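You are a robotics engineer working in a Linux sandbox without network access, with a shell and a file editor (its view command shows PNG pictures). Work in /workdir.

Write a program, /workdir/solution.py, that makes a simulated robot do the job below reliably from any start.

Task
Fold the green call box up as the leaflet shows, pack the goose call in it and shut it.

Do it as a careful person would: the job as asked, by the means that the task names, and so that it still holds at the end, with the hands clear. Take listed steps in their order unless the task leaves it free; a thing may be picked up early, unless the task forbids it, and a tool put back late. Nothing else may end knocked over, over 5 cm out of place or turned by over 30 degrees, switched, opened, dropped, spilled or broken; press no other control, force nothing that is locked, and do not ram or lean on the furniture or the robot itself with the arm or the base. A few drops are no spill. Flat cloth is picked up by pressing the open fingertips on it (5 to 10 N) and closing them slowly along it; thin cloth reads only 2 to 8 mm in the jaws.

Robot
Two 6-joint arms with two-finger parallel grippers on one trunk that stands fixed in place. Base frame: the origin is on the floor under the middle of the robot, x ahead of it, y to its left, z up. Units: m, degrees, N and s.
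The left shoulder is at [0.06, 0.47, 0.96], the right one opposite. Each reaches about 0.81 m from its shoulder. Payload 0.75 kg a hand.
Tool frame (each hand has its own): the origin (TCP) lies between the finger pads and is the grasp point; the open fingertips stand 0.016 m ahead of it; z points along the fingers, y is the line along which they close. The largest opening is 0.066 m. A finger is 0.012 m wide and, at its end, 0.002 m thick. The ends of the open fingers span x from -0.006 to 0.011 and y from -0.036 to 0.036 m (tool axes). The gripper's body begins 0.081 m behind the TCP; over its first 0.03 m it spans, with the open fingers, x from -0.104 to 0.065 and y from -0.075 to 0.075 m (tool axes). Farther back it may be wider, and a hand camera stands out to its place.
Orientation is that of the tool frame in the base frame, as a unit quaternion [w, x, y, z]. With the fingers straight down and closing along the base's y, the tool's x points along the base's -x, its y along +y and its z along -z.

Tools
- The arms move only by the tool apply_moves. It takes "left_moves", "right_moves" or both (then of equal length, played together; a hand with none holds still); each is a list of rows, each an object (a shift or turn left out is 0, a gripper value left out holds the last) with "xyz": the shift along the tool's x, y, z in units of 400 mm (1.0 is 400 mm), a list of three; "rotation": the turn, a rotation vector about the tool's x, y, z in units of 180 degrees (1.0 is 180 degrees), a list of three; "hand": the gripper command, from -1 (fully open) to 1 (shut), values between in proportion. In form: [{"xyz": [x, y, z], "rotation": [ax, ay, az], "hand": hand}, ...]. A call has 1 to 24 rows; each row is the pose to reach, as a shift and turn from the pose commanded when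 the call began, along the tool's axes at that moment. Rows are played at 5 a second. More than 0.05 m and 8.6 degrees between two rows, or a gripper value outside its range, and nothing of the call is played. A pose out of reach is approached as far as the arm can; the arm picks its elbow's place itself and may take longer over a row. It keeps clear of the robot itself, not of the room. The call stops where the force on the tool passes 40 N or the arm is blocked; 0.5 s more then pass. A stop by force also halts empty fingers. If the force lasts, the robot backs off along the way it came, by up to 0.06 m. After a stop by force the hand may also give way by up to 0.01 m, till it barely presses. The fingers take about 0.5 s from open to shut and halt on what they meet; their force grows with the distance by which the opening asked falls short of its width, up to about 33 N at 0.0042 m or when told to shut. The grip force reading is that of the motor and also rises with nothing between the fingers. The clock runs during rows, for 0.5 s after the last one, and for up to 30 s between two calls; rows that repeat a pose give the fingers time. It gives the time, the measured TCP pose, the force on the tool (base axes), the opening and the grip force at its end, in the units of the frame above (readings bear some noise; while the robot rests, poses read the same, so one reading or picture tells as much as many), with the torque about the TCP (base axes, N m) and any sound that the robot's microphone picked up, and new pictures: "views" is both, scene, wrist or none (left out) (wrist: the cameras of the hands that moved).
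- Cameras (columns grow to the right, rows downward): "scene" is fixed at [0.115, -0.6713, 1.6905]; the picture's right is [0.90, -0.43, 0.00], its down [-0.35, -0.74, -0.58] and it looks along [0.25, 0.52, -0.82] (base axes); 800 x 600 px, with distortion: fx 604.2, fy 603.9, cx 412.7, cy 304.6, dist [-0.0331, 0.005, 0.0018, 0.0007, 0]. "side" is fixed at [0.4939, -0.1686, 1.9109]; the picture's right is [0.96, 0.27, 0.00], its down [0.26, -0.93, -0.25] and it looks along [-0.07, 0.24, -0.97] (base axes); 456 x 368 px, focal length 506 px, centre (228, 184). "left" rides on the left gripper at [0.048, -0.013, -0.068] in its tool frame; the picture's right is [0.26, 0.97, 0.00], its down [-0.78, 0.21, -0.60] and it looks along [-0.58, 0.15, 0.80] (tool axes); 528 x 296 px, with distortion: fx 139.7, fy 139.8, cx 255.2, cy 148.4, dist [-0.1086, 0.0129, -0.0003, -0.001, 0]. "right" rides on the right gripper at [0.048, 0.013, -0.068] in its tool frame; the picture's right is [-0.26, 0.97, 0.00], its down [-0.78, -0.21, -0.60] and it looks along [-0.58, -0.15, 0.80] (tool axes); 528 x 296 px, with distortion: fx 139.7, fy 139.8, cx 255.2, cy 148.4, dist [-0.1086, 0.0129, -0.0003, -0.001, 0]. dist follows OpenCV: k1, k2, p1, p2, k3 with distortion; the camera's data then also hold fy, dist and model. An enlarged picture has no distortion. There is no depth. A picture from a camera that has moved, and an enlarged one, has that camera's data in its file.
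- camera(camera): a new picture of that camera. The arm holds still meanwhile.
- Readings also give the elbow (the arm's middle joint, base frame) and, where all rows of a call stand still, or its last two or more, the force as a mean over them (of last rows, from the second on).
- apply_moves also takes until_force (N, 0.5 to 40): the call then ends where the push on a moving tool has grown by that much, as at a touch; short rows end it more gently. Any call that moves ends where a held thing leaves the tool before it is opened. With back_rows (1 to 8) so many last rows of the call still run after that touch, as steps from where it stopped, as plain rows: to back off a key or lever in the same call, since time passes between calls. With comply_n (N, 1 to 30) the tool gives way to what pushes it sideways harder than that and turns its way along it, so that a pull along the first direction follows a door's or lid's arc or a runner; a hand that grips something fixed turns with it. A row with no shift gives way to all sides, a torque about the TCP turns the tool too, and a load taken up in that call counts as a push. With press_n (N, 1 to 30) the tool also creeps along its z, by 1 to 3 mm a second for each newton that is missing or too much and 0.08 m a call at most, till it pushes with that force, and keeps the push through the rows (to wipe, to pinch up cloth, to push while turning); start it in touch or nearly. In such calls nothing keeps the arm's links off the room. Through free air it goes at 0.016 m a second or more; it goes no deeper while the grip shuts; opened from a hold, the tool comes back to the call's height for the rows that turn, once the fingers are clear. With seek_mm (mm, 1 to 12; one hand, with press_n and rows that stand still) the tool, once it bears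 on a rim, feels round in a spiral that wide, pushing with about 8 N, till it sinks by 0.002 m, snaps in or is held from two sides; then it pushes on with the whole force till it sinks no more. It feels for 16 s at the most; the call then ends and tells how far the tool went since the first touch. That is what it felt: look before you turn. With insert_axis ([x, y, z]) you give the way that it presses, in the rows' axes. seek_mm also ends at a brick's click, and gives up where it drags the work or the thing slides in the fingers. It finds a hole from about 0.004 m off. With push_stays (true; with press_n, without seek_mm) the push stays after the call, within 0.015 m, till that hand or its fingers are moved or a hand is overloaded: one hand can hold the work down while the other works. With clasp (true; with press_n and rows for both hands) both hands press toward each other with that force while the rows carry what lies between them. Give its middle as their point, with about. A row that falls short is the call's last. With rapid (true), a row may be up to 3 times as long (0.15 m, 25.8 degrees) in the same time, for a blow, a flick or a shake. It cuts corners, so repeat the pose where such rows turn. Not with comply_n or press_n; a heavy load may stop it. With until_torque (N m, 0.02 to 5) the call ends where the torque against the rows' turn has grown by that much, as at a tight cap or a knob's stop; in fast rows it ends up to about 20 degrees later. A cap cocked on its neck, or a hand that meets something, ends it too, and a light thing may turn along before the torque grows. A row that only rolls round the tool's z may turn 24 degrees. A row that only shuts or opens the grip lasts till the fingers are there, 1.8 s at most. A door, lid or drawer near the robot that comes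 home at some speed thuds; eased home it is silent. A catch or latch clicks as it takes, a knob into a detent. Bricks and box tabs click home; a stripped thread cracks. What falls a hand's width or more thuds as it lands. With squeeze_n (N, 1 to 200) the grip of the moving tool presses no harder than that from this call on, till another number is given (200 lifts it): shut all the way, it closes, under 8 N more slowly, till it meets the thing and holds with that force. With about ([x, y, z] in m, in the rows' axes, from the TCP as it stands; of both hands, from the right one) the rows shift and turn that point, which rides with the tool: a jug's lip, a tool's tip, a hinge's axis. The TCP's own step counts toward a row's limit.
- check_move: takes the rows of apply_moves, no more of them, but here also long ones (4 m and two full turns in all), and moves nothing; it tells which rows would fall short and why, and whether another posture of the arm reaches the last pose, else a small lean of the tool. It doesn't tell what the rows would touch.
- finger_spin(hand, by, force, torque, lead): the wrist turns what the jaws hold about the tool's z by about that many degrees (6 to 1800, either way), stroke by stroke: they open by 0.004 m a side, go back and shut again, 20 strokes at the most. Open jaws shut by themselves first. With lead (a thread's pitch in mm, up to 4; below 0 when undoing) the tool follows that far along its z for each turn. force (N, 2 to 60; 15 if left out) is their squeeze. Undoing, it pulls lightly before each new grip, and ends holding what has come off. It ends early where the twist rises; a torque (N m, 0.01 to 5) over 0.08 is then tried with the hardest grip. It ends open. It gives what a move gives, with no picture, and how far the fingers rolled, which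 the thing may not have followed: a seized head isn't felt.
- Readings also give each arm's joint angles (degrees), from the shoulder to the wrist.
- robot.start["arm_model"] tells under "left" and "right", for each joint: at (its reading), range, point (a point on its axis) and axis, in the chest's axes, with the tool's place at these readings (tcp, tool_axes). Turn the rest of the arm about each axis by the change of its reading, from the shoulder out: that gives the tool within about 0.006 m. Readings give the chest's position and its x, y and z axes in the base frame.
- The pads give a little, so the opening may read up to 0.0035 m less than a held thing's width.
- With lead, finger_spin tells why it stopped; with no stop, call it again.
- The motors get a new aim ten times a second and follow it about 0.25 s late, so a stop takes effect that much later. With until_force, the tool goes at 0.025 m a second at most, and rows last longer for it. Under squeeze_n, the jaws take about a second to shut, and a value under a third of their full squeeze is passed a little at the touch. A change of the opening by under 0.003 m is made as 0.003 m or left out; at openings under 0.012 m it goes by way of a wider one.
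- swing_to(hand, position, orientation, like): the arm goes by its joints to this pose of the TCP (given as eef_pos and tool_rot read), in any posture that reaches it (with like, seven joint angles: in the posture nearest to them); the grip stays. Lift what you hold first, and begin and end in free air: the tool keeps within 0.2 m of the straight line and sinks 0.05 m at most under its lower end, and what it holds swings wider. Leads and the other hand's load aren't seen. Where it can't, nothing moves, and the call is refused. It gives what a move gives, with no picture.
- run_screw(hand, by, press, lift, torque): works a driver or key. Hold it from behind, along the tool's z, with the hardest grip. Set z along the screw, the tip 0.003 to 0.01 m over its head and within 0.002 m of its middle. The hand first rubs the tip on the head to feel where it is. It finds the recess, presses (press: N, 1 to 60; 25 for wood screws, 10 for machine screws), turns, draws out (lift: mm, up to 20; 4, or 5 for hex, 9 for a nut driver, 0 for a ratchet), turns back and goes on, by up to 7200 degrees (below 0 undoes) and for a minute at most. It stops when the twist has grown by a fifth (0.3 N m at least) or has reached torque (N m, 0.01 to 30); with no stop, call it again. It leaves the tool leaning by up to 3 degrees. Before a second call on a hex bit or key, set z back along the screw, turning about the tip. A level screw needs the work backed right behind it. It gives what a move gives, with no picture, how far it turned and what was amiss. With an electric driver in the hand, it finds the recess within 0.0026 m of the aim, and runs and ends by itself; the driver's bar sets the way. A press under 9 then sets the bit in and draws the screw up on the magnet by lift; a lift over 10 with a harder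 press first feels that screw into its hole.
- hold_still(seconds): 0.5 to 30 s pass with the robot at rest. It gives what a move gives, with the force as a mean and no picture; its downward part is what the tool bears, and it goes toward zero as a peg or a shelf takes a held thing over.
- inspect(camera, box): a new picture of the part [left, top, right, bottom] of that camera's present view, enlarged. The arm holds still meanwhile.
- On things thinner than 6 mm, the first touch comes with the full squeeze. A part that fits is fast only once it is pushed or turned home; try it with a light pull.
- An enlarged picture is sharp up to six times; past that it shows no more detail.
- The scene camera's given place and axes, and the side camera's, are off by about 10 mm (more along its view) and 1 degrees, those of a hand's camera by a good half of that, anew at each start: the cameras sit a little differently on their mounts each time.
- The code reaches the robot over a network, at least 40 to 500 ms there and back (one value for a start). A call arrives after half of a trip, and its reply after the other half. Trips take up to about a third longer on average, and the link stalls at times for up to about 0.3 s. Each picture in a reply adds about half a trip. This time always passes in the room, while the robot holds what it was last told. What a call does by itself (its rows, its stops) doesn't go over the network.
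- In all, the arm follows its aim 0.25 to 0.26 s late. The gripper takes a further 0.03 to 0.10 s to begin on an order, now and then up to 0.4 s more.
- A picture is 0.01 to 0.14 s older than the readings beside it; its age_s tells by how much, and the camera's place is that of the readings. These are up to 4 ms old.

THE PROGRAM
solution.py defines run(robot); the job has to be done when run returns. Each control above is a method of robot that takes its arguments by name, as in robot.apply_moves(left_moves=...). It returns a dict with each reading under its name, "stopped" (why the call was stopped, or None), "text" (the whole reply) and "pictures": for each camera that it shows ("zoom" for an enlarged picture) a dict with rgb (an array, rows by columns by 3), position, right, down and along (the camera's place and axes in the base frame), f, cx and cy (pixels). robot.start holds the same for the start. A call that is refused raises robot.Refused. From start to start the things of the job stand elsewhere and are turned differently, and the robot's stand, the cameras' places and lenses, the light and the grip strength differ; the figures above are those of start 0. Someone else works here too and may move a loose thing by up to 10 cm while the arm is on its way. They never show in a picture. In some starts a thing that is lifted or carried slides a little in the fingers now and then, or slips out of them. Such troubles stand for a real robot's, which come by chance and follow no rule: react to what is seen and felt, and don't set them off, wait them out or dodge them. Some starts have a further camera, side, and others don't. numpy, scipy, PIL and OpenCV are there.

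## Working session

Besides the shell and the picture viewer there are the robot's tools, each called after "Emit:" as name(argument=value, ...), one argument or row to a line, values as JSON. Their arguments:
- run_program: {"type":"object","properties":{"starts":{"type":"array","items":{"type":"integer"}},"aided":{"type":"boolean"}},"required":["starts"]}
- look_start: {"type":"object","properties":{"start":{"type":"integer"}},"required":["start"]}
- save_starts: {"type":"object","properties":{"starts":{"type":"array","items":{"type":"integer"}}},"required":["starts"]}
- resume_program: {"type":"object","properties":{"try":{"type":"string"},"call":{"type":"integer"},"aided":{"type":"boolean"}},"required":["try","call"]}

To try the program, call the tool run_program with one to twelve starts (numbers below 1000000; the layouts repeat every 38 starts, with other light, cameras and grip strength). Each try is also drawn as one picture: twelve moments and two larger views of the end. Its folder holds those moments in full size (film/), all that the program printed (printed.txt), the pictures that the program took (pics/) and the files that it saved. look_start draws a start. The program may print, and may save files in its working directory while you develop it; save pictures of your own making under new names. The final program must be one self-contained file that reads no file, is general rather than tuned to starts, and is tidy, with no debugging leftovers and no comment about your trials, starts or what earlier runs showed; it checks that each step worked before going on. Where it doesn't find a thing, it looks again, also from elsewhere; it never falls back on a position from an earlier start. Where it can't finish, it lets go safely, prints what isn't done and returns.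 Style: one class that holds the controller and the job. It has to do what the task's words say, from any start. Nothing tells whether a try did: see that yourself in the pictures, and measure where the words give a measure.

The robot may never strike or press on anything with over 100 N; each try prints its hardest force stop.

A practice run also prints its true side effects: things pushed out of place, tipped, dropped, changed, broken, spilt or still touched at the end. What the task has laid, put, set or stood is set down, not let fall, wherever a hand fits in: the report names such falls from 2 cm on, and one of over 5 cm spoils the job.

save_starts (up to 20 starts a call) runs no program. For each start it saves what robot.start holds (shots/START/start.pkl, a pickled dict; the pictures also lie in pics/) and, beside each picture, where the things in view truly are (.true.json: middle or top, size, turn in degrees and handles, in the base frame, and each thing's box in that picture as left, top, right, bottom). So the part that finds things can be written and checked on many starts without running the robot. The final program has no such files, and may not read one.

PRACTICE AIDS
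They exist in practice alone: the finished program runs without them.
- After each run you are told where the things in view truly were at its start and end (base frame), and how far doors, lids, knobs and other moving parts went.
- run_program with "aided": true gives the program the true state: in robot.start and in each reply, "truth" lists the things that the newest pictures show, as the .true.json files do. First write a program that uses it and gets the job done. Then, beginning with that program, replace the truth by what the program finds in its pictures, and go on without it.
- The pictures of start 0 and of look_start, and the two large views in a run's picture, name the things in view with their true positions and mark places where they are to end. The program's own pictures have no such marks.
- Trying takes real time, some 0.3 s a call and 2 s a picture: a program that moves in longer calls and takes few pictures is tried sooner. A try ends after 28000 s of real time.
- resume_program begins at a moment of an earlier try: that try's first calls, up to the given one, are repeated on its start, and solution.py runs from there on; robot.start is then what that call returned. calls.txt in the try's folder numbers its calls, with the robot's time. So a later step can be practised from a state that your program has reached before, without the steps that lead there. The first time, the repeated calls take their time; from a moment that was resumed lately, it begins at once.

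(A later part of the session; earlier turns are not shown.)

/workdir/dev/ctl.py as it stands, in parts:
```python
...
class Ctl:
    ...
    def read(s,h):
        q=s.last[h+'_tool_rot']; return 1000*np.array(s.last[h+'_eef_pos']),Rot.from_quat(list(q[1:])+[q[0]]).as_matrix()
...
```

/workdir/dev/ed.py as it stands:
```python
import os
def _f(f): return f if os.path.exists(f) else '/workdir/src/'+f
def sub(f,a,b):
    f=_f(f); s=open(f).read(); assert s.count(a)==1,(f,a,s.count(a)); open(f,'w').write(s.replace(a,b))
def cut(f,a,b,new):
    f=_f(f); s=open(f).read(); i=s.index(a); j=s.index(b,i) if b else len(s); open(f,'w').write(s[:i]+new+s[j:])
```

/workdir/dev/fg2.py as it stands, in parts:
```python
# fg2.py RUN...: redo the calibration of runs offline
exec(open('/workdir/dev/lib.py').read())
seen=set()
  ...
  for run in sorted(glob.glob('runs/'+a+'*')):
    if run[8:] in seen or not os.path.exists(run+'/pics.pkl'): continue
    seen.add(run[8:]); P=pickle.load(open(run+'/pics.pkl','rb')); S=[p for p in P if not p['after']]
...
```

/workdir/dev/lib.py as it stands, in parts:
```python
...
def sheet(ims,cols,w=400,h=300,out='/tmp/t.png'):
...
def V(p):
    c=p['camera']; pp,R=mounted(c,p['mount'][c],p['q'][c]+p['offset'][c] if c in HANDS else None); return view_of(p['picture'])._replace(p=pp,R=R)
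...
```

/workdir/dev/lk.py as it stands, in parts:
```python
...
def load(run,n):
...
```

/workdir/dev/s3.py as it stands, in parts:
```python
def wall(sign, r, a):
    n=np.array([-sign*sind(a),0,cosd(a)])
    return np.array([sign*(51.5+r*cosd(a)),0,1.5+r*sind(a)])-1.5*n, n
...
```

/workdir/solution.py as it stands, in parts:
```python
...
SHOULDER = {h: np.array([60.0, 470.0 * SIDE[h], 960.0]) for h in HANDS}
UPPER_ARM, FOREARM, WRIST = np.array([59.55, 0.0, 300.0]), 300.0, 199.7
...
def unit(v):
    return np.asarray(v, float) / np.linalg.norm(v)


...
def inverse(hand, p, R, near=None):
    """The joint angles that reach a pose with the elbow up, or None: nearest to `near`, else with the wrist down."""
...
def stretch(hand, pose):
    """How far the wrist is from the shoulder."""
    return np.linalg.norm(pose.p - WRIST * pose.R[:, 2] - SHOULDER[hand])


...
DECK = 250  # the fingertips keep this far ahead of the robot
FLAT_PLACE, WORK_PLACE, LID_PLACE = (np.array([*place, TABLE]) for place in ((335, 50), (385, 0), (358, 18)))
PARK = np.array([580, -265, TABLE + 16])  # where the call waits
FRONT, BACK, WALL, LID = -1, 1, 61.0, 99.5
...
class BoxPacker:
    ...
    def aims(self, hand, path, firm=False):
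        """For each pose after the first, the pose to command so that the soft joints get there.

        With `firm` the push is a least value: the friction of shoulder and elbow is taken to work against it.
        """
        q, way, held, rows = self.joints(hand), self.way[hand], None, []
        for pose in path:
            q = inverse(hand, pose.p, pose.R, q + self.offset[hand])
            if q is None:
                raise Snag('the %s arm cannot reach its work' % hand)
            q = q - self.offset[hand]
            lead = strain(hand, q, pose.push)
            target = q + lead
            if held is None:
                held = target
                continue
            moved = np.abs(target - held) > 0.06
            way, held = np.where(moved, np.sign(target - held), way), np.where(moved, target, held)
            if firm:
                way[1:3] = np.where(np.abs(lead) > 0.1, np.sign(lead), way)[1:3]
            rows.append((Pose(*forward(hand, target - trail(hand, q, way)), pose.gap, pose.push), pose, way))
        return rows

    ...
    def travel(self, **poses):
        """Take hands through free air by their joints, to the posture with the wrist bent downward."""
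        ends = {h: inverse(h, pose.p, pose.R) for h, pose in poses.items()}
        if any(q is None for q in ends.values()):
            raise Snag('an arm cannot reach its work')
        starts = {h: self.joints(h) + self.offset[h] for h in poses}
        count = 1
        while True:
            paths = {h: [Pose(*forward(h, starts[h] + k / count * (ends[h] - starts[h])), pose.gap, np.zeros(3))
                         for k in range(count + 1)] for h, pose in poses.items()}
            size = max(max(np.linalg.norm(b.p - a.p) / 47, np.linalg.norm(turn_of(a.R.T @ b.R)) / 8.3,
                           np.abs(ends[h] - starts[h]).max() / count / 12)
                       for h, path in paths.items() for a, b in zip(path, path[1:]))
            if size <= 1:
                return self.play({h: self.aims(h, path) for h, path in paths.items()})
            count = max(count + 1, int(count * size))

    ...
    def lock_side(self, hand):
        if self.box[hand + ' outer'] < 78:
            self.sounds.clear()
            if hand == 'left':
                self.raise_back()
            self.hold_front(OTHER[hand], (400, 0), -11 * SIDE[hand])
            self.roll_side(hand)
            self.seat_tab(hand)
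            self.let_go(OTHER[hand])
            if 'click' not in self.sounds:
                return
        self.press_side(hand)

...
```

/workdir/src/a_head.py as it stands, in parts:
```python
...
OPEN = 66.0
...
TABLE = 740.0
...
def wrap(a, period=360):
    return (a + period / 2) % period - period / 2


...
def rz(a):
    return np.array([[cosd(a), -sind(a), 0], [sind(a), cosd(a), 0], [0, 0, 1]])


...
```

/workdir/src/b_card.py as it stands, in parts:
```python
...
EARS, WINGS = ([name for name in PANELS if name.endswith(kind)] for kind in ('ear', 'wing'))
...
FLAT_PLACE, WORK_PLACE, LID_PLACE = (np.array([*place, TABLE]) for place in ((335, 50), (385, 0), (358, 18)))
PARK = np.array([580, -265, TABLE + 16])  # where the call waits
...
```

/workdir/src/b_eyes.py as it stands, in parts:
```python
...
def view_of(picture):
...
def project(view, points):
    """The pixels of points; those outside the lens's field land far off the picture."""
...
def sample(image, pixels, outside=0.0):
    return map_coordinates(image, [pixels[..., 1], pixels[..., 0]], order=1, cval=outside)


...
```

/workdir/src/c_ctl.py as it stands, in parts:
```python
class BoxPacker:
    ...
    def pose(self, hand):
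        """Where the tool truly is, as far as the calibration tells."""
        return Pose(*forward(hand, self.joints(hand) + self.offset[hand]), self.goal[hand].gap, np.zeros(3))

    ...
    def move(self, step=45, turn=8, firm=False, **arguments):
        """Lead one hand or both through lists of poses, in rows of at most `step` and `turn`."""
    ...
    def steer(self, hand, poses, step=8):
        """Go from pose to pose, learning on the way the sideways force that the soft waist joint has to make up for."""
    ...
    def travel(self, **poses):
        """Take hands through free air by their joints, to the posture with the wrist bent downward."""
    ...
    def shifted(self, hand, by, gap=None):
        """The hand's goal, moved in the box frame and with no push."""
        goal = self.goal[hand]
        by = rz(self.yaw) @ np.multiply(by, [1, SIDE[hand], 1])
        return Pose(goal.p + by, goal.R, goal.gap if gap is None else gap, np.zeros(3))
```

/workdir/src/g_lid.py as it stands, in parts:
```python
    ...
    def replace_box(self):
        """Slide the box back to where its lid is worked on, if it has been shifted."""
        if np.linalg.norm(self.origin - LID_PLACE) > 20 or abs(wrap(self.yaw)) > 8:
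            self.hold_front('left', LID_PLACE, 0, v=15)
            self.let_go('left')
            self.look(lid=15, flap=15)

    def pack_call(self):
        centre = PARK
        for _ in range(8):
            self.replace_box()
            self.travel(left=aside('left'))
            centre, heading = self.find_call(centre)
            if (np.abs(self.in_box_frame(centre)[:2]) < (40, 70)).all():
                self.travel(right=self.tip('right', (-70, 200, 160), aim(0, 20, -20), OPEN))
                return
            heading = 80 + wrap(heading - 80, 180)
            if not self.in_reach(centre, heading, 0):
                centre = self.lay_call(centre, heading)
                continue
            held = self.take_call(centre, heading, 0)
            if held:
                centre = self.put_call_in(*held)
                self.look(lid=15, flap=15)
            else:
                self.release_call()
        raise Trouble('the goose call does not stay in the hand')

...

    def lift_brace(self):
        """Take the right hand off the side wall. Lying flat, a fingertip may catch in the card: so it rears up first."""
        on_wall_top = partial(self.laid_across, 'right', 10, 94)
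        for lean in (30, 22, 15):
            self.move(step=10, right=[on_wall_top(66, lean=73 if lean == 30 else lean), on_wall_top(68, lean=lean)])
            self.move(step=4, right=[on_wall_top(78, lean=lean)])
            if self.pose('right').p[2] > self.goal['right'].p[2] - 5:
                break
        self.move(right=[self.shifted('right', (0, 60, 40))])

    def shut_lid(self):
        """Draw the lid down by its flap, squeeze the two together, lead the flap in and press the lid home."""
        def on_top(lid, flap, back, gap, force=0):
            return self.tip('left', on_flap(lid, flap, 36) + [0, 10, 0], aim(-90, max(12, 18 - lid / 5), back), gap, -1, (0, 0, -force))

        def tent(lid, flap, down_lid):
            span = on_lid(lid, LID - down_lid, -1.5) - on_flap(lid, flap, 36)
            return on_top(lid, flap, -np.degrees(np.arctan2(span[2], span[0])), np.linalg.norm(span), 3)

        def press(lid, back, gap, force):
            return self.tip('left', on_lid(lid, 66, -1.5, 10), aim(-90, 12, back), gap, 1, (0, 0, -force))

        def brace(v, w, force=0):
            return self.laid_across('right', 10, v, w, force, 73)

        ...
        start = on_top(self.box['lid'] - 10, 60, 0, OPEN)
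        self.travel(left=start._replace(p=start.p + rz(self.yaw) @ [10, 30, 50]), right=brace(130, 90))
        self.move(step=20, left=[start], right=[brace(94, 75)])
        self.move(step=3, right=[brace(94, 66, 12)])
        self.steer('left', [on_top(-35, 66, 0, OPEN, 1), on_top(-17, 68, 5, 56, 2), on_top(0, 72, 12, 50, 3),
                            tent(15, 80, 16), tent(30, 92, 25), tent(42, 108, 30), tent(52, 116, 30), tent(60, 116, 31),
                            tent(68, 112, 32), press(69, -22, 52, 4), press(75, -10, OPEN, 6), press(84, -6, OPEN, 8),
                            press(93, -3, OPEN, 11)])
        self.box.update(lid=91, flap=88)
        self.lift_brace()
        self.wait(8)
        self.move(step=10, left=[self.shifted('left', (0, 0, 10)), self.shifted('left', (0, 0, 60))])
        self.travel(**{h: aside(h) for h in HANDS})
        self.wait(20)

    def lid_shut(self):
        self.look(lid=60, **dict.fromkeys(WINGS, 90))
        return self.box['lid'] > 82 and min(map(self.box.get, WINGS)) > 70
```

```bash
cd /workdir && python3 - <<'E'
exec(open('dev/ed.py').read())
cut('src/g_lid.py','    def lift_brace(self):','    def shut_lid(self):','''    def lift_brace(self):
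        """Take the right hand off the side wall. Lying flat, a fingertip may catch in the card, so it rears up first."""
        on_wall_top = partial(self.laid_across, 'right', 10, 94)
        self.move(right=[on_wall_top(66, lean=73)])
        for lean in (28, 18):
            self.move(step=4, right=[on_wall_top(68, lean=lean), on_wall_top(78, lean=lean)])
            if self.pose('right').p[2] > self.goal['right'].p[2] - 5:
                break
        self.move(right=[self.shifted('right', (0, 60, 40))])

''')
E
cat > /tmp/sl.py <<'E'
import glob,pickle
for run in sorted(glob.glob('/workdir/runs/0[5-8]*')):
    try: L=pickle.load(open(run+'/log.pkl','rb'))
    except Exception: continue
    W=[l for l in L if {'carry'}&set(l[6].get('where',[]))]
    if not W: continue
    ev=[(l[0],[w for w in l[6]['where'] if w in('lay_call','put_call_in')],l[3]['stopped'][:70]) for l in L if l[3].get('stopped') and 'carry' in l[6]['where']]
    print(run[14:],len(W),ev)
E
python3 /tmp/sl.py; bash dev/sum.sh 079; bash dev/sum.sh 080_start9 | grep -v "^  \(cal\|parked\|faced\|ears\|wing\)" | cut -c1-170
```

```text
055_start40 2 []
055_start41 2 []
055_start43 2 []
055_start45 2 []
059_start40 5 []
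059_start41 2 []
059_start43 5 []
059_start45 5 []
061_start42 2 []
061_start44 2 []
061_start46 2 []
061_start47 2 []
072_start42 2 []
072_start48 2 []
072_start50 2 []
072_start51 2 []
072_start52 2 []
072_start53 2 []
072_start54 2 []
073_start42 2 []
073_start48 2 []
073_start51 5 []
074_start42 2 []
074_start48 5 []
074_start54 2 []
075_start55 5 []
075_start56 5 []
075_start57 5 []
075_start58 5 []
075_start59 5 []
075_start60 5 []
075_start61 2 []
075_start62 5 []
076_start63 15 [(320, ['put_call_in'], 'stopped in row 14 (right hand): the force on the tool passed its limit'), (323, ['put_call_in'], 'stopped in row 5 (right hand): the force on the tool passed its limit '), (326, ['put_call_in'], 'stopped in row 14 (right hand): the force on the tool passed its limit'), (329, ['put_call_in'], 'stopped in row 7 (right hand): the force on the tool passed its limit ')]
076_start64 2 []
076_start66 5 []
076_start67 2 []
076_start68 5 []
076_start69 5 []
076_start70 5 []
076_start71 5 []
077_start72 2 []
077_start73 2 []
077_start74 2 []
077_start75 2 []
077_start76 2 []
077_start77 2 []
077_start78 2 []
077_start79 2 []
078_start80 5 []
078_start81 5 []
078_start82 5 []
078_start83 5 []
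078_start84 5 []
078_start85 5 []
080_start86 5 []
080_start88 5 []
080_start89 5 []
080_start90 5 []
080_start91 5 []
080_start92 5 []
080_start93 5 []
080_start94 5 []
080_start95 5 []
080_start96 5 []
080_start97 5 []
runs/079_start27
runs/080_start90
  loose 105 box=(349,51,742,92) F=19 Lid=13 look0.88 look0.88 look0.89
  walls 131 box=(351,44,741,92) F=89 Lid=-2 Lfe=-15 Rfe=-15 B=87 Lbe=-12 Rbe=-12 bears 2.2
  sideL 212 box=(405,-8,741,-12) F=90 Lo=90 Lfe=90 B=88 Lbe=90 Li=85 Lt=94 #203click tab t82 i97
  sideR 235 box=(404,-3,741,11) Ro=90 Rfe=90 Rbe=90 Rt=94 Ri=85 #226click tab t86 i94
  flap 291 box=(362,17,741,0) Lid=-46 T=64 look0.88
  packed 309 box=(359,17,741,0) call=(362,9,759,-89)
  END box=(295,-171,741,11) call=(264,-162,759,-80) Lid=91 T=88 Rt=84 Ri=95 look0.00 WITHDRAW
Not done: shut the lid (the box is not to be seen in a shape that is known).
runs/080_start91
  loose 114 box=(339,43,742,94) F=21 Lid=12
  walls 140 box=(341,38,741,94) F=88 Lid=-2 Lfe=-12 Rfe=-12 B=89 Lbe=-17 Rbe=-17 bears 2.7 look0.75
  sideL 221 box=(401,-2,741,-11) F=90 Lfe=90 Lo=90 B=88 Lbe=90 Li=85 Lt=94 #212click tab t83 i97
  sideR 244 box=(403,3,741,12) Rfe=90 Rbe=90 Ro=90 Rt=94 Ri=85 #235click tab t82 i98
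  flap 300 box=(360,20,741,1) Lid=-47 T=64
  packed 318 box=(358,19,741,1) call=(360,12,759,-88)
  shut 343 box=(360,18,741,1) call=(362,10,759,-88) Lid=92 T=88 look0.75{'rightwing':(75,96)}
  END 
runs/080_start92
  loose 110 box=(339,59,742,90) F=19 Lid=14
  walls 139 box=(342,55,741,90) F=88 Rfe=-12 Lid=-2 B=89 Lfe=-12 Lbe=-17 Rbe=-17 bears 2.3 #119stop look0.88
  sideL 220 box=(397,-7,741,-12) F=90 Lo=90 B=88 Lfe=90 Lbe=90 Li=86 Lt=94 #211click tab t85 i94
  sideR 243 box=(399,-2,741,11) Rfe=90 Ro=90 Rbe=90 Ri=85 Rt=94 #234click tab t84 i95
  flap 299 box=(357,16,741,0) Lid=-47 T=61
  packed 317 box=(355,15,741,0) call=(362,7,759,91)
  shut 342 box=(357,14,741,0) call=(364,6,759,91) Lid=92 T=88 look0.80{'lid':(144,92)}
  END 
runs/080_start93
  loose 105 box=(341,61,742,91) F=20 Lid=14 look0.89 look0.88 look0.87
  walls 131 box=(345,57,741,91) Lbe=-20 F=89 Lid=-2 T=5 Lfe=-13 Rfe=-13 Rbe=-20 B=90 bears 3.5 look0.85
  sideL 212 box=(397,-7,741,-12) Lbe=90 F=90 Lo=90 Lfe=90 B=89 Li=85 Lt=94 #203click tab t87 i93
  sideR 235 box=(398,1,741,12) Rt=94 Ro=90 Rfe=90 Rbe=90 Ri=85 #226click tab t87 i93 look0.85
  flap 291 box=(354,18,741,1) Lid=-47 T=64 look0.88
  packed 309 box=(353,17,741,1) call=(358,13,759,-89) look0.88
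  shut 334 box=(354,15,741,0) call=(360,10,759,-89) Lid=92 T=88 look0.80{'lid':(139,92)}
  END 
runs/080_start94
  loose 104 box=(333,55,742,93) F=20 Lid=13
  walls 130 box=(336,50,741,93) F=89 Lid=-2 T=7 Lfe=-13 Rfe=-13 B=89 Lbe=-16 Rbe=-16 bears 4.2 look0.99{'front':(122,89)}
  sideL 211 box=(394,0,741,-10) F=90 Lo=90 Lfe=90 B=88 Lbe=90 Li=85 Lt=94 #202click tab t83 i96
  sideR 234 box=(396,5,741,12) Ro=90 Rfe=90 Rbe=90 Rt=94 Ri=86 #225click tab t84 i95
  flap 290 Lid=-47 T=64
  packed 308 box=(351,20,741,1) call=(356,12,759,-89)
  shut 333 box=(353,18,741,1) call=(357,10,759,-90) Lid=92 T=88 look0.80
  END 
runs/080_start95
  loose 120 box=(342,46,742,95) F=20 Lid=14 #90stop
  walls 145 box=(345,41,741,94) Lbe=-24 F=89 Lid=-2 Lfe=-12 Rfe=-12 B=91 Rbe=-24 bears 3.4 look1.05{'front':(113,89)}
  sideL 222 box=(402,-5,741,-12) Lbe=90 F=90 Lo=90 Lfe=90 B=89 Li=85 Lt=94 #214click tab t83 i96 look1.02{'leftouter':(101,90)}
  sideR 244 box=(403,-1,741,12) Rt=94 Ro=90 Rfe=90 Rbe=90 Ri=86 #236click tab t83 i96
  flap 297 box=(358,18,741,0) Lid=-48 T=65
  packed 314 box=(356,17,741,0) call=(362,7,759,90)
  shut 338 box=(357,15,741,0) call=(363,5,759,90) Lid=92 T=88 look0.73{'lid':(128,92)}
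  END 
runs/080_start96
  loose 105 box=(342,57,742,92) F=20 Lid=13
  walls 131 box=(345,53,741,92) F=89 Lid=-2 Lfe=-13 Rfe=-13 B=91 Lbe=-24 Rbe=-24 bears 4.3 look0.94{'front':(105,89)}
  sideL 212 box=(402,-1,741,-11) F=89 Lo=90 T=4 Lfe=90 B=89 Lbe=90 Li=85 Lt=94 #203click tab t81 i98
  sideR 235 box=(404,5,741,11) Ro=90 Rfe=90 Rbe=90 Ri=85 Rt=94 #226click tab t84 i95
  flap 291 box=(361,20,741,1) Lid=-47 T=64
  packed 309 box=(360,20,741,1) call=(364,15,759,91)
  shut 334 box=(361,18,741,1) call=(365,13,759,91) Lid=92 T=88 look0.77{'lid':(133,92)}
  END 
runs/080_start97
  loose 105 box=(344,52,742,92) F=21 Lid=15
  walls 131 box=(346,46,741,92) F=89 Lid=-2 Lfe=-14 Rfe=-14 B=89 Lbe=-17 Rbe=-17 bears 3.6
  sideL 212 box=(399,-9,741,-13) F=90 Lfe=90 B=88 Lbe=90 Li=85 Lo=90 Lt=94 #203click tab t84 i95
  sideR 235 box=(401,0,741,11) Ro=90 Rfe=90 Rbe=90 Rt=94 Ri=85 #226click tab t83 i96
  flap 291 box=(358,17,741,0) Lid=-47 T=64
  packed 309 box=(355,17,741,0) call=(359,12,759,-89)
  END box=(294,-183,741,12) call=(262,-170,759,-75) Lid=92 T=88 Rt=87 Ri=92 Lw=89 look0.00 WITHDRAW
Not done: shut the lid (the box is not to be seen in a shape that is known).Traceback (most recent call last):
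  File "<stdin>", line 3, in <module>
FileNotFoundError: [Errno 2] No such file or directory: 'runs/079_start27/out.txt'
grep: runs/079_start27/printed.txt: No such file or directory
```

```bash
cd /workdir && ls runs/079_start27 shots/27 shots/27/pics; python3 - <<'E'
import json,glob,numpy as np
for n in range(38):
    T={}
    for f in glob.glob('shots/%d/pics/*.true.json'%n):
        for t in json.load(open(f))['things']: T[t['name']]=t
    b=T.get('green call box'); c=T.get('goose call'); l=T.get('leaflet')
    f=lambda t,o=0: '(%4.0f,%4.0f,%4.0f)'%(1000*t['centre'][0],1000*t['centre'][1],(t['yaw']+o+180)%360-180) if t else '      -        '
    print(n,f(b,90),f(c),f(l,90),[k for k in T if not k.startswith(('green','goose','leaflet'))])
E
```

```text
runs/079_start27:
pics

shots/27:
pics
start.pkl

shots/27/pics:
000_left.json
000_left.png
000_left.true.json
000_right.json
000_right.png
000_right.true.json
000_scene.json
000_scene.png
000_scene.true.json
000_side.json
000_side.png
000_side.true.json
0 ( 377, 205,  37) ( 513, -82,-123)       -         []
1 ( 288,  68,  -6) ( 491,-181, -64)       -         []
2 ( 263, 156,  -1) ( 381,-222, -96)       -         []
3 ( 311,  82,  23) ( 415,-133,  36)       -         []
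4 ( 356, 152,  -3) ( 412,-194,  89)       -         []
5 ( 363,   3,   6) ( 444,-218,  47)       -         []
6 ( 315,  46, -26) ( 402,-242, -56)       -         []
7 ( 353, 168,  16) ( 483,-144, 145)       -         []
8 ( 348,  35,   0) ( 434,-280, -23)       -         []
9 ( 337, 189,   0) ( 398, -58,  23)       -         []
10 ( 337,  61,  21) ( 384,-362,  85)       -         []
11 ( 317,  86,  14) ( 582,-177,-105)       -         []
12 ( 292,  61,  28) ( 472,-143, -78)       -         []
13 ( 351, 120,  -7) ( 479,-119,-165)       -         []
14 ( 331,  33,  17) ( 357,-281, -60)       -         []
15 ( 230,  50,  -3) ( 315,-258,-122)       -         []
16 ( 281, 174, -13) ( 433, -27,  57)       -         []
17 ( 299,  61, -23) ( 377,-327,-126)       -         []
18 ( 241,  40, -14) ( 410,-198,-129)       -         []
19 ( 374,  97, -32) ( 503,-171, 124)       -         []
20 ( 311, 158,  22) ( 351,-247, 133)       -         []
21 ( 341,  29,  13) ( 399,-267, -81)       -         []
22 ( 331, 133,   4) ( 328,-204,  64)       -         []
23 ( 291, -22,  -3) ( 361,-369,  69)       -         []
24 ( 340,  93,   1) ( 525,-116,  21)       -         []
25 ( 295, 186, -19) ( 404,-226,-167)       -         []
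26 ( 296, 186,  20) ( 349,-154,-178)       -         []
27 ( 355, 160,  11) ( 666,-172,-178)       -         []
28 ( 337, 190,  34) ( 369,-172, -25)       -         []
29 ( 322,  83, -28) ( 374,-213, 178)       -         []
30 ( 371, 125, -37) ( 577,-108, 175)       -         []
31 ( 324, 154,   9) ( 556,-100,-138)       -         []
32 ( 313, 112, -38) ( 404,-190, 104)       -         []
33 ( 280,  81,  30) ( 325,-167, 109)       -         []
34 ( 296,  15,  33) ( 409,-281, -86)       -         []
35 ( 382,  51,  24) ( 388,-218, 138)       -         []
36 ( 306, 215,   5) ( 458,  12, 174)       -         []
37 ( 259, 116,  33) ( 420, -83,  38)       -         []
```

```bash
cd /workdir && python3 - <<'E'
exec(open('dev/lib.py').read())
ims=[cv2.imread('shots/27/pics/000_%s.png'%c) for c in('scene','side','left','right')]
sheet(ims,2,700,500)
E
```

```text
(no output)
```

View /tmp/t.png

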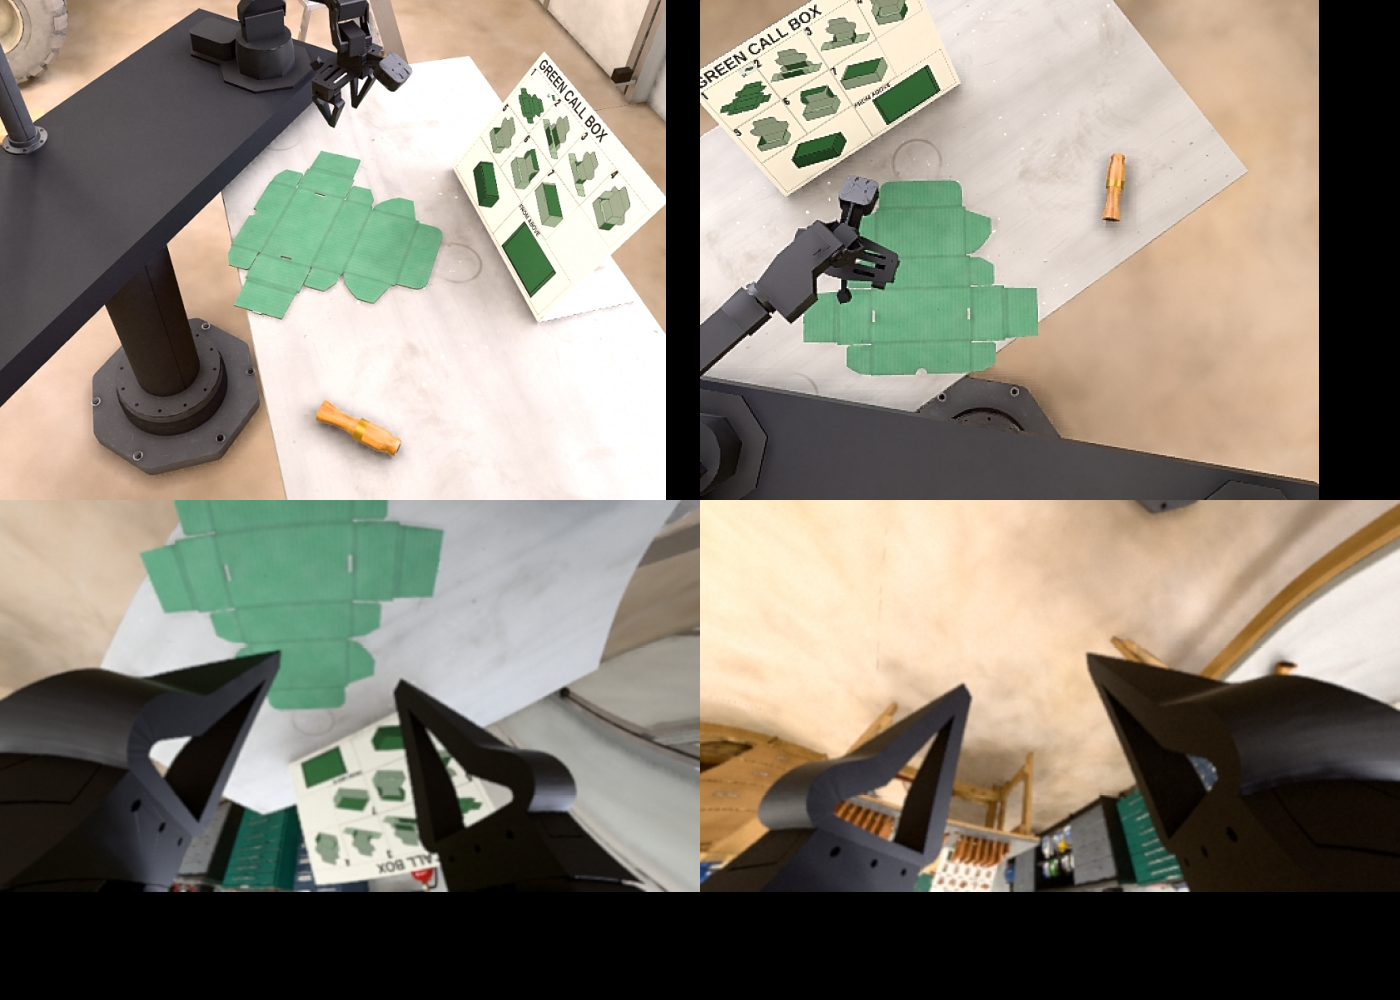

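```bash
cd /workdir && python3 - <<'E'
exec(open('dev/ed.py').read())
cut('src/g_lid.py','''        self.replace_box()
        start = on_top''','''        self.box.update(lid=91, flap=88)''','''        self.replace_box()
        lid = min(self.box['lid'], 90)
        route = [on_top(-35, 66, 0, OPEN, 1), on_top(-17, 68, 5, 56, 2), on_top(0, 72, 12, 50, 3)] if lid < 0 else []
        if lid < 68:
            start = on_top(lid - 10, 60, 0, OPEN)
            route += [tent(max(lid, angle), flap, down_lid) for angle, flap, down_lid in
                      ((15, 80, 16), (30, 92, 25), (42, 108, 30), (52, 116, 30), (60, 116, 31), (68, 112, 32))]
            route += [press(69, -22, 52, 4), press(75, -10, OPEN, 6)]
        else:
            start = press(lid - 15, -10, OPEN, 0)
        self.travel(left=start._replace(p=start.p + rz(self.yaw) @ [10, 30, 50]), right=brace(130, 90))
        self.move(step=20, left=[start], right=[brace(94, 75)])
        self.move(step=3, right=[brace(94, 66, 12)])
        self.steer('left', route + [press(84, -6, OPEN, 8), press(93, -3, OPEN, 11)])
''')
sub('src/g_lid.py','''        """Slide the box back to where its lid is worked on, if it has been shifted."""
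        if np.linalg.norm(self.origin - LID_PLACE) > 20 or abs(wrap(self.yaw)) > 8:''','''        """Slide the box back to where its lid is worked on, if it has been shifted and the lid leaves room for that."""
        shifted = np.linalg.norm(self.origin - LID_PLACE) > 20 or abs(wrap(self.yaw)) > 8
        if shifted and self.box['lid'] < -15:''')
sub('src/g_lid.py','''min(map(self.box.get, WINGS)) > 70''','''min(map(self.box.get, WINGS)) > 50''')
E
cat > /tmp/mv.py <<'E'
import glob,pickle,numpy as np
for run in sorted(glob.glob('/workdir/runs/0[5-8]*')):
    try: L=pickle.load(open(run+'/log.pkl','rb'))
    except Exception: continue
    last={}
    for l in L:
        for t in l[3].get('truth',[]):
            if t['name'] in('green call box','goose call'):
                p=1000*np.array(t['centre'][:2]); w=l[6].get('where',[])
                if t['name'] in last and np.linalg.norm(p-last[t['name']])>25 and not {'drag','turn_box','hold_front','carry'}&set(w):
                    print(run[14:],l[0],t['name'],(p-last[t['name']]).round(),w[-6:-2])
                last[t['name']]=p
E
python3 /tmp/mv.py | tail -60
```

```text
075_start58 252 green call box [-36.  10.] ['attempt', 'fold_wing', 'take_flap', 'move']
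075_start58 257 green call box [-73.  14.] ['fold_wing', 'bend_flap', 'turn', 'move']
075_start58 264 green call box [45. 10.] ['attempt', 'withdraw', 'withdraw', 'move']
075_start58 266 green call box [ 19. -21.] ['attempt', 'withdraw', 'withdraw', 'move']
075_start59 243 green call box [-30.  11.] ['attempt', 'fold_wing', 'take_flap', 'move']
075_start60 253 green call box [-26.  10.] ['attempt', 'fold_wing', 'take_flap', 'move']
075_start61 279 green call box [-31.  10.] ['attempt', 'fold_wing', 'take_flap', 'move']
075_start61 284 green call box [-78.   9.] ['fold_wing', 'bend_flap', 'turn', 'move']
075_start61 285 green call box [ 96. -12.] ['attempt', 'fold_wing', 'bend_flap', 'move']
075_start62 290 green call box [-38.  11.] ['attempt', 'fold_wing', 'take_flap', 'move']
076_start63 297 green call box [-36.  20.] ['attempt', 'fold_wing', 'take_flap', 'move']
076_start64 51 goose call [-63.  54.] ['park_call', 'lay_call', 'take_call', 'move']
076_start64 311 green call box [-53.  27.] ['attempt', 'fold_wing', 'release_flap', 'move']
076_start64 312 green call box [ 84. 147.] ['attempt', 'fold_wing', 'release_flap', 'travel']
076_start66 279 green call box [-21.  15.] ['attempt', 'fold_wing', 'take_flap', 'move']
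076_start66 319 green call box [ -77. -138.] ['attempt', 'shut_lid', 'take_flap', 'move']
076_start66 319 goose call [ -39. -118.] ['attempt', 'shut_lid', 'take_flap', 'move']
076_start66 354 green call box [-53. -14.] ['attempt', 'shut_lid', 'take_flap', 'move']
076_start66 355 green call box [76.  1.] ['attempt', 'shut_lid', 'release_flap', 'move']
076_start66 356 green call box [-46.   6.] ['attempt', 'shut_lid', 'release_flap', 'move']
076_start68 284 green call box [-42.  14.] ['attempt', 'fold_wing', 'take_flap', 'move']
076_start68 320 green call box [ -87. -152.] ['attempt', 'shut_lid', 'take_flap', 'move']
076_start68 320 goose call [ -19. -110.] ['attempt', 'shut_lid', 'take_flap', 'move']
076_start69 303 green call box [-38.  14.] ['attempt', 'fold_wing', 'take_flap', 'move']
076_start70 316 green call box [-23.  17.] ['attempt', 'fold_wing', 'take_flap', 'move']
076_start71 279 green call box [-33.  11.] ['attempt', 'fold_wing', 'take_flap', 'move']
077_start72 49 goose call [-80.  15.] ['park_call', 'lay_call', 'take_call', 'move']
077_start72 290 green call box [ 12. -49.] ['attempt', 'fold_wing', 'let_go', 'move']
077_start72 291 green call box [ 60. -67.] ['look', 'look', 'survey', 'travel']
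077_start73 49 goose call [-60.  40.] ['park_call', 'lay_call', 'take_call', 'move']
077_start73 293 green call box [ 14. -48.] ['attempt', 'fold_wing', 'let_go', 'move']
077_start73 294 green call box [  83. -193.] ['look', 'look', 'survey', 'travel']
077_start74 49 goose call [  9. -63.] ['park_call', 'lay_call', 'take_call', 'move']
077_start74 321 green call box [ 11. -48.] ['attempt', 'fold_wing', 'let_go', 'move']
077_start74 322 green call box [ 43. -50.] ['look', 'look', 'survey', 'travel']
077_start74 337 green call box [-5. 43.] ['attempt', 'fold_wing', 'let_go', 'move']
077_start74 338 green call box [27.  3.] ['look', 'look', 'survey', 'travel']
077_start75 293 green call box [ 21. -52.] ['attempt', 'fold_wing', 'let_go', 'move']
077_start75 294 green call box [  67. -183.] ['look', 'look', 'survey', 'travel']
077_start76 305 green call box [ 10. -49.] ['attempt', 'fold_wing', 'let_go', 'move']
077_start76 306 green call box [27. -4.] ['look', 'look', 'survey', 'travel']
077_start77 312 green call box [ 17. -50.] ['attempt', 'fold_wing', 'let_go', 'move']
077_start77 313 green call box [  74. -187.] ['look', 'look', 'survey', 'travel']
077_start78 308 green call box [ 28. -54.] ['attempt', 'fold_wing', 'let_go', 'move']
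077_start78 309 green call box [   6. -164.] ['look', 'look', 'survey', 'travel']
077_start79 293 green call box [ 17. -51.] ['attempt', 'fold_wing', 'let_go', 'move']
077_start79 294 green call box [  76. -202.] ['look', 'look', 'survey', 'travel']
080_start90 326 green call box [-14. -35.] ['attempt', 'attempt', 'shut_lid', 'move']
080_start90 326 goose call [-14. -33.] ['attempt', 'attempt', 'shut_lid', 'move']
080_start90 328 green call box [ 26. -20.] ['attempt', 'attempt', 'shut_lid', 'move']
080_start90 328 goose call [ 26. -17.] ['attempt', 'attempt', 'shut_lid', 'move']
080_start90 329 green call box [ -76. -131.] ['attempt', 'attempt', 'shut_lid', 'travel']
080_start90 329 goose call [-110. -120.] ['attempt', 'attempt', 'shut_lid', 'travel']
080_start92 47 goose call [-29. -66.] ['park_call', 'lay_call', 'take_call', 'move']
080_start97 326 green call box [-15. -36.] ['attempt', 'attempt', 'shut_lid', 'move']
080_start97 326 goose call [-14. -34.] ['attempt', 'attempt', 'shut_lid', 'move']
080_start97 328 green call box [ 25. -20.] ['attempt', 'attempt', 'shut_lid', 'move']
080_start97 328 goose call [ 26. -16.] ['attempt', 'attempt', 'shut_lid', 'move']
080_start97 329 green call box [ -72. -142.] ['attempt', 'attempt', 'shut_lid', 'travel']
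080_start97 329 goose call [-108. -130.] ['attempt', 'attempt', 'shut_lid', 'travel']
```

```bash
cd /workdir && cat > /tmp/top.py <<'E'
exec(open('/workdir/dev/lib.py').read())
xs,ys=np.arange(900,100,-4.),np.arange(600,-600,-4.)
grid=np.stack([*np.meshgrid(xs,ys,indexing='ij'),np.full((len(xs),len(ys)),TABLE)],-1)
ims=[]
for n in range(38):
    S=pickle.load(open('shots/%d/start.pkl'%n,'rb')); P=S['pictures']['side']; v=view_of(P); px=project(v,grid)
    im=np.dstack([sample(np.asarray(P['rgb'],np.float32)[...,k],px) for k in(2,1,0)]).astype(np.uint8).copy()
    f=lambda p:(int((600-p[1])/4),int((900-p[0])/4))
    for o,yaw,col in((WORK_PLACE,0,(0,0,255)),(FLAT_PLACE,95,(255,0,0))):
        cv2.polylines(im,[np.array([f(o+rz(yaw)@[u,w,0]) for u,w in(((-51,-98),(51,-98),(51,98),(-51,98)) if yaw==0 else ((-112,-98),(51,-98),(51,98),(-112,98)))])],True,col,1)
    cv2.line(im,f(PARK+[0,64,0]),f(PARK-[0,64,0]),(255,0,255),2); cv2.line(im,f(PARK),f((318,-187)),(255,0,255),1)
    cv2.putText(im,str(n),(3,14),0,.5,(0,255,255),1); ims.append(im)
sheet(ims,6,300,200)
E
python3 /tmp/top.py
```

```text
(no output)
```

View /tmp/t.png

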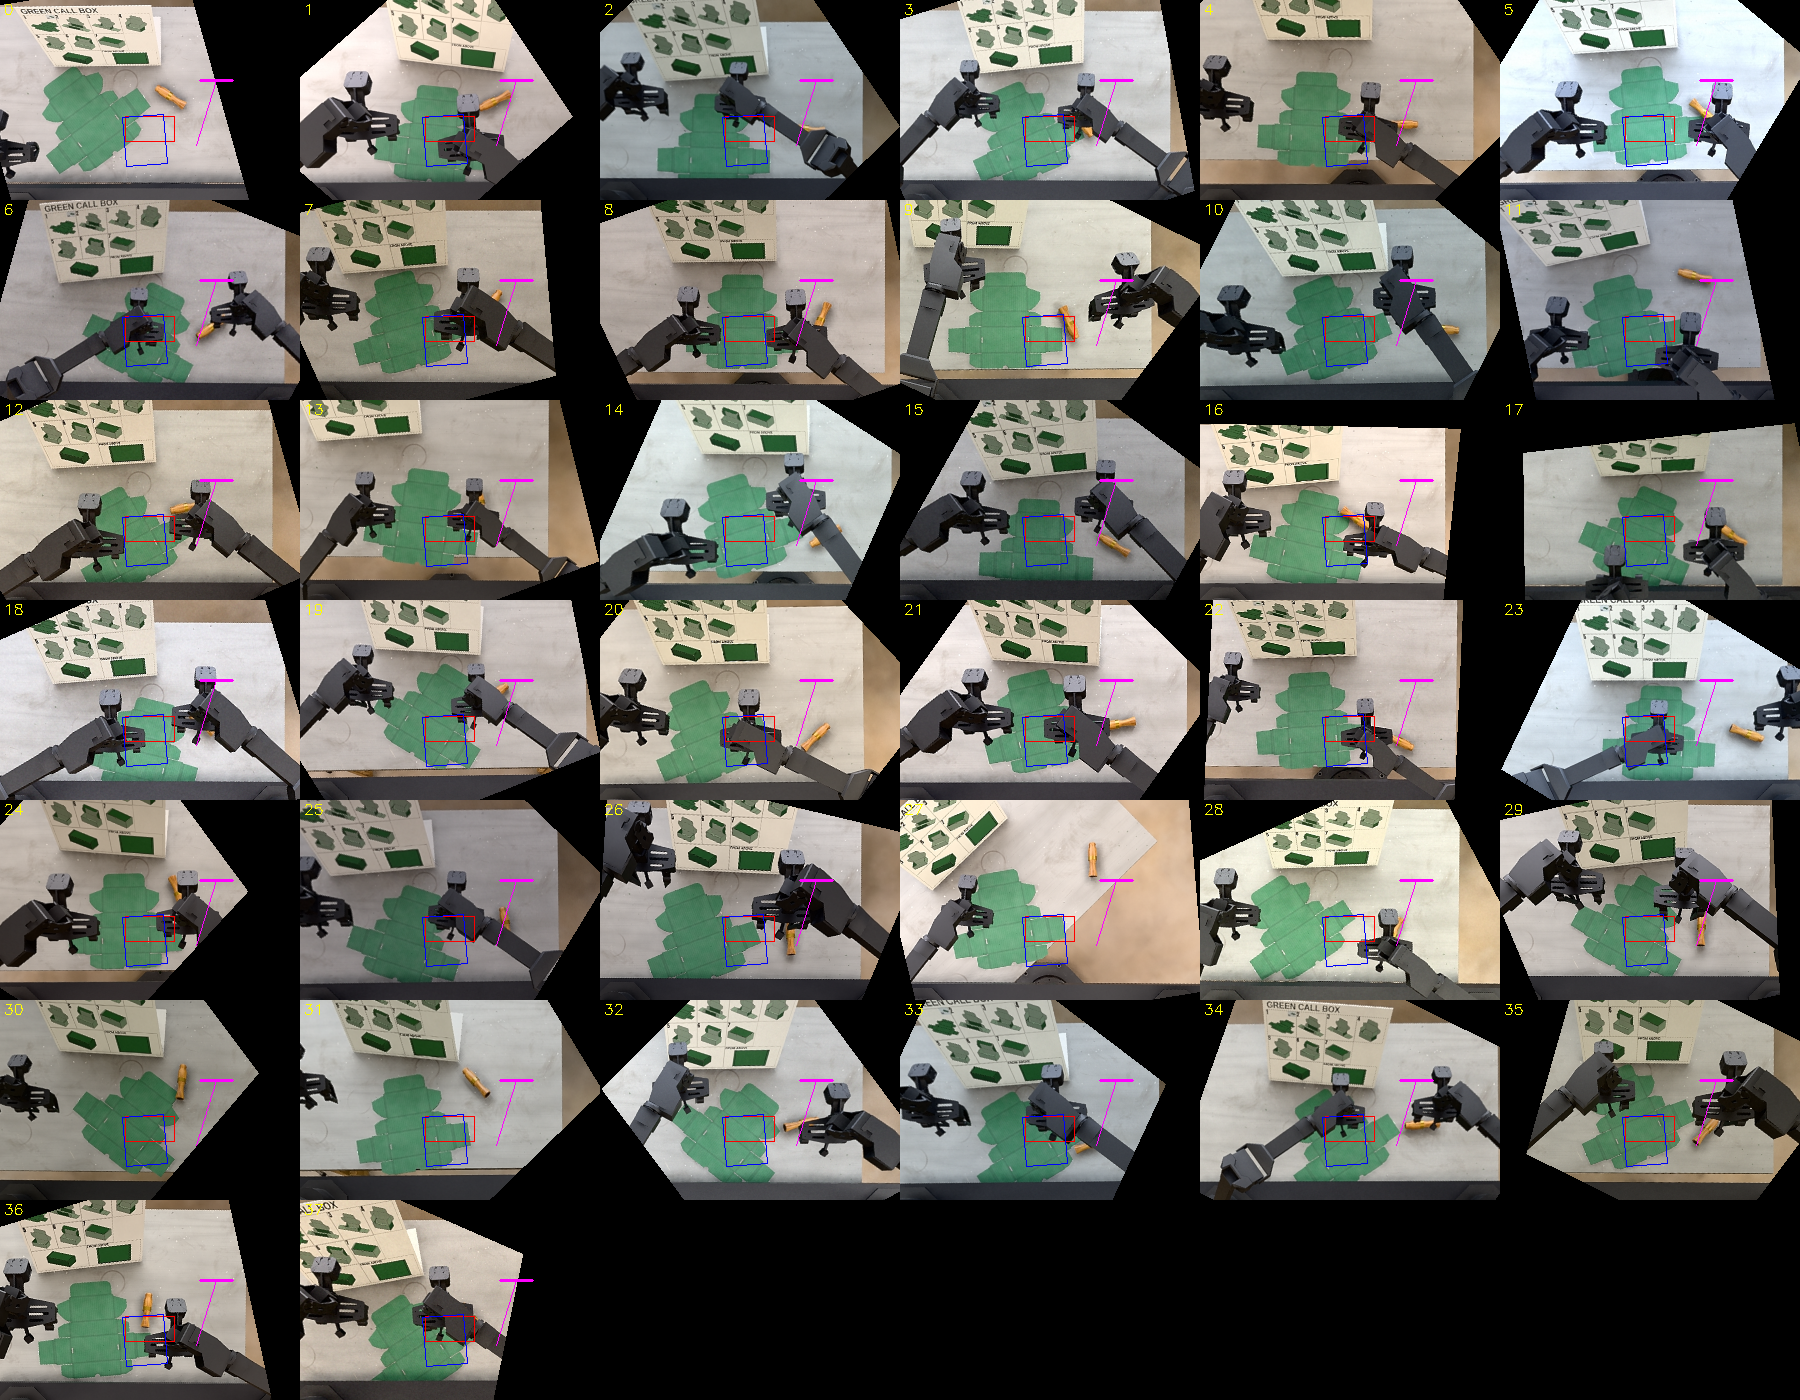

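```bash
cd /workdir && grep -n "FLAT_PLACE\|WORK_PLACE\|LID_PLACE\|PARK\|(400, 0)" src/*.py | cut -c1-170; NS=1 F=3 python3 dev/mk.py s9.py && python3 dev/dry.py 27 > /tmp/d0.txt; cp solution.py /tmp/sol0.py; sed -i 's/((335, 50), (385, 0), (358, 18))/((372, 87), (422, 37), (395, 55))/; s/(400, 0), -11/(437, 37), -11/; s/PARK = np.array(\[580, -265/PARK = np.array([540, -140/' solution.py; python3 dev/dry.py 27 > /tmp/d1.txt; cut -c1-150 /tmp/d1.txt | grep -v body
```

```text
src/b_card.py:69:FLAT_PLACE, WORK_PLACE, LID_PLACE = (np.array([*place, TABLE]) for place in ((335, 50), (385, 0), (358, 18)))
src/b_card.py:70:PARK = np.array([580, -265, TABLE + 16])  # where the call waits
src/e_fold.py:54:            if abs(wrap(self.yaw - 95)) < 6 and np.linalg.norm(self.origin - FLAT_PLACE) < 25:
src/e_fold.py:56:            self.drag(FLAT_PLACE, 95)
src/f_sides.py:14:            self.expect(first + t**2 * (WORK_PLACE - first), (1 - t) * start)
src/f_sides.py:21:        return np.linalg.norm(self.origin - WORK_PLACE) < 20 and abs(wrap(self.yaw)) < 6
src/f_sides.py:161:            self.hold_front(OTHER[hand], (400, 0), -11 * SIDE[hand])
src/g_lid.py:72:            grasp = self.grasp_for((centre, heading), (PARK, heading + turn))
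src/g_lid.py:80:            middle = np.r_[min(500, (centre[0] + PARK[0]) / 2), (centre[1:] + PARK[1:]) / 2]
src/g_lid.py:81:            route = [(*held, 14), (middle, heading + turn / 2, 14), (PARK, heading + turn, 14)]
src/g_lid.py:83:                self.carry([self.over_call(PARK, heading + turn, lean, 0, 0)] * 2, step=5)
src/g_lid.py:118:        shifted = np.linalg.norm(self.origin - LID_PLACE) > 20 or abs(wrap(self.yaw)) > 8
src/g_lid.py:120:            self.hold_front('left', LID_PLACE, 0, v=15)
src/g_lid.py:125:        centre = PARK
src/g_lid.py:177:        self.hold_front(OTHER[hand], LID_PLACE, 0, v=15)
src/g_lid.py:196:        self.hold_front('right', LID_PLACE, 0, v=15)
== cal call 22 t=47
== parked call 23 t=48
== walls call 49 t=105
== faced call 58 t=117
  #58 ['fold_ears:1020'] {'left deck': -19}
  #60 ['withdraw:1435'] {'left deck': -19}
== earsL call 68 t=136
== earsR call 77 t=148
== sideL call 86 t=160
  #87 ['hold_front:1048'] {'left deck': 9}
  #88 ['hold_front:1052'] {'left limit j5': -35}
  #89 ['hold_front:1052'] {'left limit j5': -56}
  #91 ['roll_side:1083'] {'left limit j5': -97}
  #93 ['roll_side:1085'] {'left limit j5': -86}
  #102 ['let_go:1056'] {'left limit j5': -56}
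  #106 ['survey:763'] {'left limit j5': -42}
== sideR call 108 t=216
== wingL call 125 t=261
== wings call 142 t=306
== flap call 155 t=338
  #158 ['take_call:1202'] {'right limit j1': 4}
  #159 ['carry:1213'] {'right jump': -22, 'right singular': 14}
Not done: pack the call, shut the lid (the goose call does not stay in the hand).
time 467 calls 219
```

```bash
cd /workdir && cat > /tmp/reach.py <<'E'
import sys,re
sx,sy=map(float,sys.argv[1:3])
s=open('/tmp/sol0.py').read()
s=s.replace('((335, 50), (385, 0), (358, 18))',str(tuple((x+sx,y+sy) for x,y in((335,50),(385,0),(358,18))))).replace('(400, 0), -11','(%g, %g), -11'%(400+sx,sy)).replace('PARK = np.array([580, -265','PARK = np.array([540, -140')
s=s.replace('''            q = inverse(hand, pose.p, pose.R, q + self.offset[hand])
''','''            st=stretch(hand,pose)
            if st>585:
                w=[f.name for f in __import__('traceback').extract_stack() if f.filename=='<string>' and f.name not in('call','play','move','travel','run','<lambda>','aims','<dictcomp>','attempt','<genexpr>')]
                k=(hand,*w[-2:]); WORST[k]=max(WORST.get(k,0),round(st))
            if st>600: pose=pose._replace(p=pose.p-(st-600)*unit(pose.p-WRIST*pose.R[:,2]-SHOULDER[hand]))
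            q = inverse(hand, pose.p, pose.R, q + self.offset[hand])
''').replace('''        ends = {h: inverse(''','''        for h,pose in poses.items():
            st=stretch(h,pose)
            if st>585:
                w=[f.name for f in __import__('traceback').extract_stack() if f.filename=='<string>' and f.name not in('call','play','move','travel','run','<lambda>','aims','<dictcomp>','attempt','<genexpr>')]
                k=(h,*w[-2:]); WORST[k]=max(WORST.get(k,0),round(st))
            if st>600: poses[h]=pose._replace(p=pose.p-(st-600)*unit(pose.p-WRIST*pose.R[:,2]-SHOULDER[h]))
        ends = {h: inverse(''')
s+='\nWORST={}\nimport atexit; atexit.register(lambda:[print("REACH",k,v) for k,v in WORST.items()])\n'
open('solution.py','w').write(s)
E
for a in "0 0" "37 37" "55 18" "20 55"; do echo $a; python3 /tmp/reach.py $a; python3 dev/dry.py 27 | grep REACH; done
```

```text
0 0
REACH ('right', 'withdraw', 'withdraw') 606
37 37
REACH ('right', 'loosen', 'lift_lid') 617
REACH ('right', 'turn_box') 624
REACH ('right', 'withdraw', 'withdraw') 606
55 18
REACH ('right', 'loosen', 'lift_lid') 606
REACH ('right', 'turn_box') 613
REACH ('left', 'fold_flap') 587
REACH ('right', 'withdraw', 'withdraw') 606
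20 55
REACH ('right', 'loosen', 'lift_lid') 623
REACH ('right', 'turn_box') 630
REACH ('right', 'fold_ears') 586
REACH ('right', 'look', 'survey') 587
REACH ('right', 'withdraw', 'withdraw') 606
```

```bash
cd /workdir && cat > /tmp/floor.py <<'E'
exec(open('/workdir/dev/lib.py').read())
xs,ys=np.arange(800,100,-5.),np.arange(500,-500,-5.)
grid=np.stack([*np.meshgrid(xs,ys,indexing='ij'),np.full((len(xs),len(ys)),TABLE)],-1)
ims=[]
def show(views,name):
    fl=tb=0
    for v in views:
        px=project(v,grid); o,l,g=sample(v.orange,px,-1),sample(v.light,px),sample(v.green,px)
        fl=fl+((o>-0.12)&(l>0.2)); tb=tb+((o<=-0.12)&(l>0.4))
    floor=cv2.morphologyEx(np.uint8(fl>tb),cv2.MORPH_OPEN,cv2.getStructuringElement(cv2.MORPH_ELLIPSE,(13,13)))
    im=np.dstack([tb*60,np.minimum(tb,1)*60+fl*30,floor*150+fl*30]).clip(0,255).astype(np.uint8).copy()
    f=lambda p:(int((500-p[1])/5),int((800-p[0])/5))
    for p in((380,-95),(380,95),(306,3),(333,-40),(333,40),(580,-201),(580,-329)): cv2.circle(im,f(p),2,(0,255,255),-1)
    cv2.putText(im,name,(3,14),0,.45,(0,255,255),1); ims.append(im)
for run in sorted(glob.glob('runs/07[5678]*')+glob.glob('runs/080*')):
    P=[p for p in pickle.load(open(run+'/pics.pkl','rb')) if p['after']==['parked']][:3]
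    if P: show([V(p) for p in P],'%s L%d'%(run[5:].replace('_start',' '),int(run.split('start')[1])%38))
S=pickle.load(open('shots/27/start.pkl','rb'))
for cams in (('scene',),('scene','left','right'),('side',)): show([view_of(S['pictures'][c]) for c in cams],'27')
sheet(ims,8,200,140)
E
python3 /tmp/floor.py
```

```text
(no output)
```

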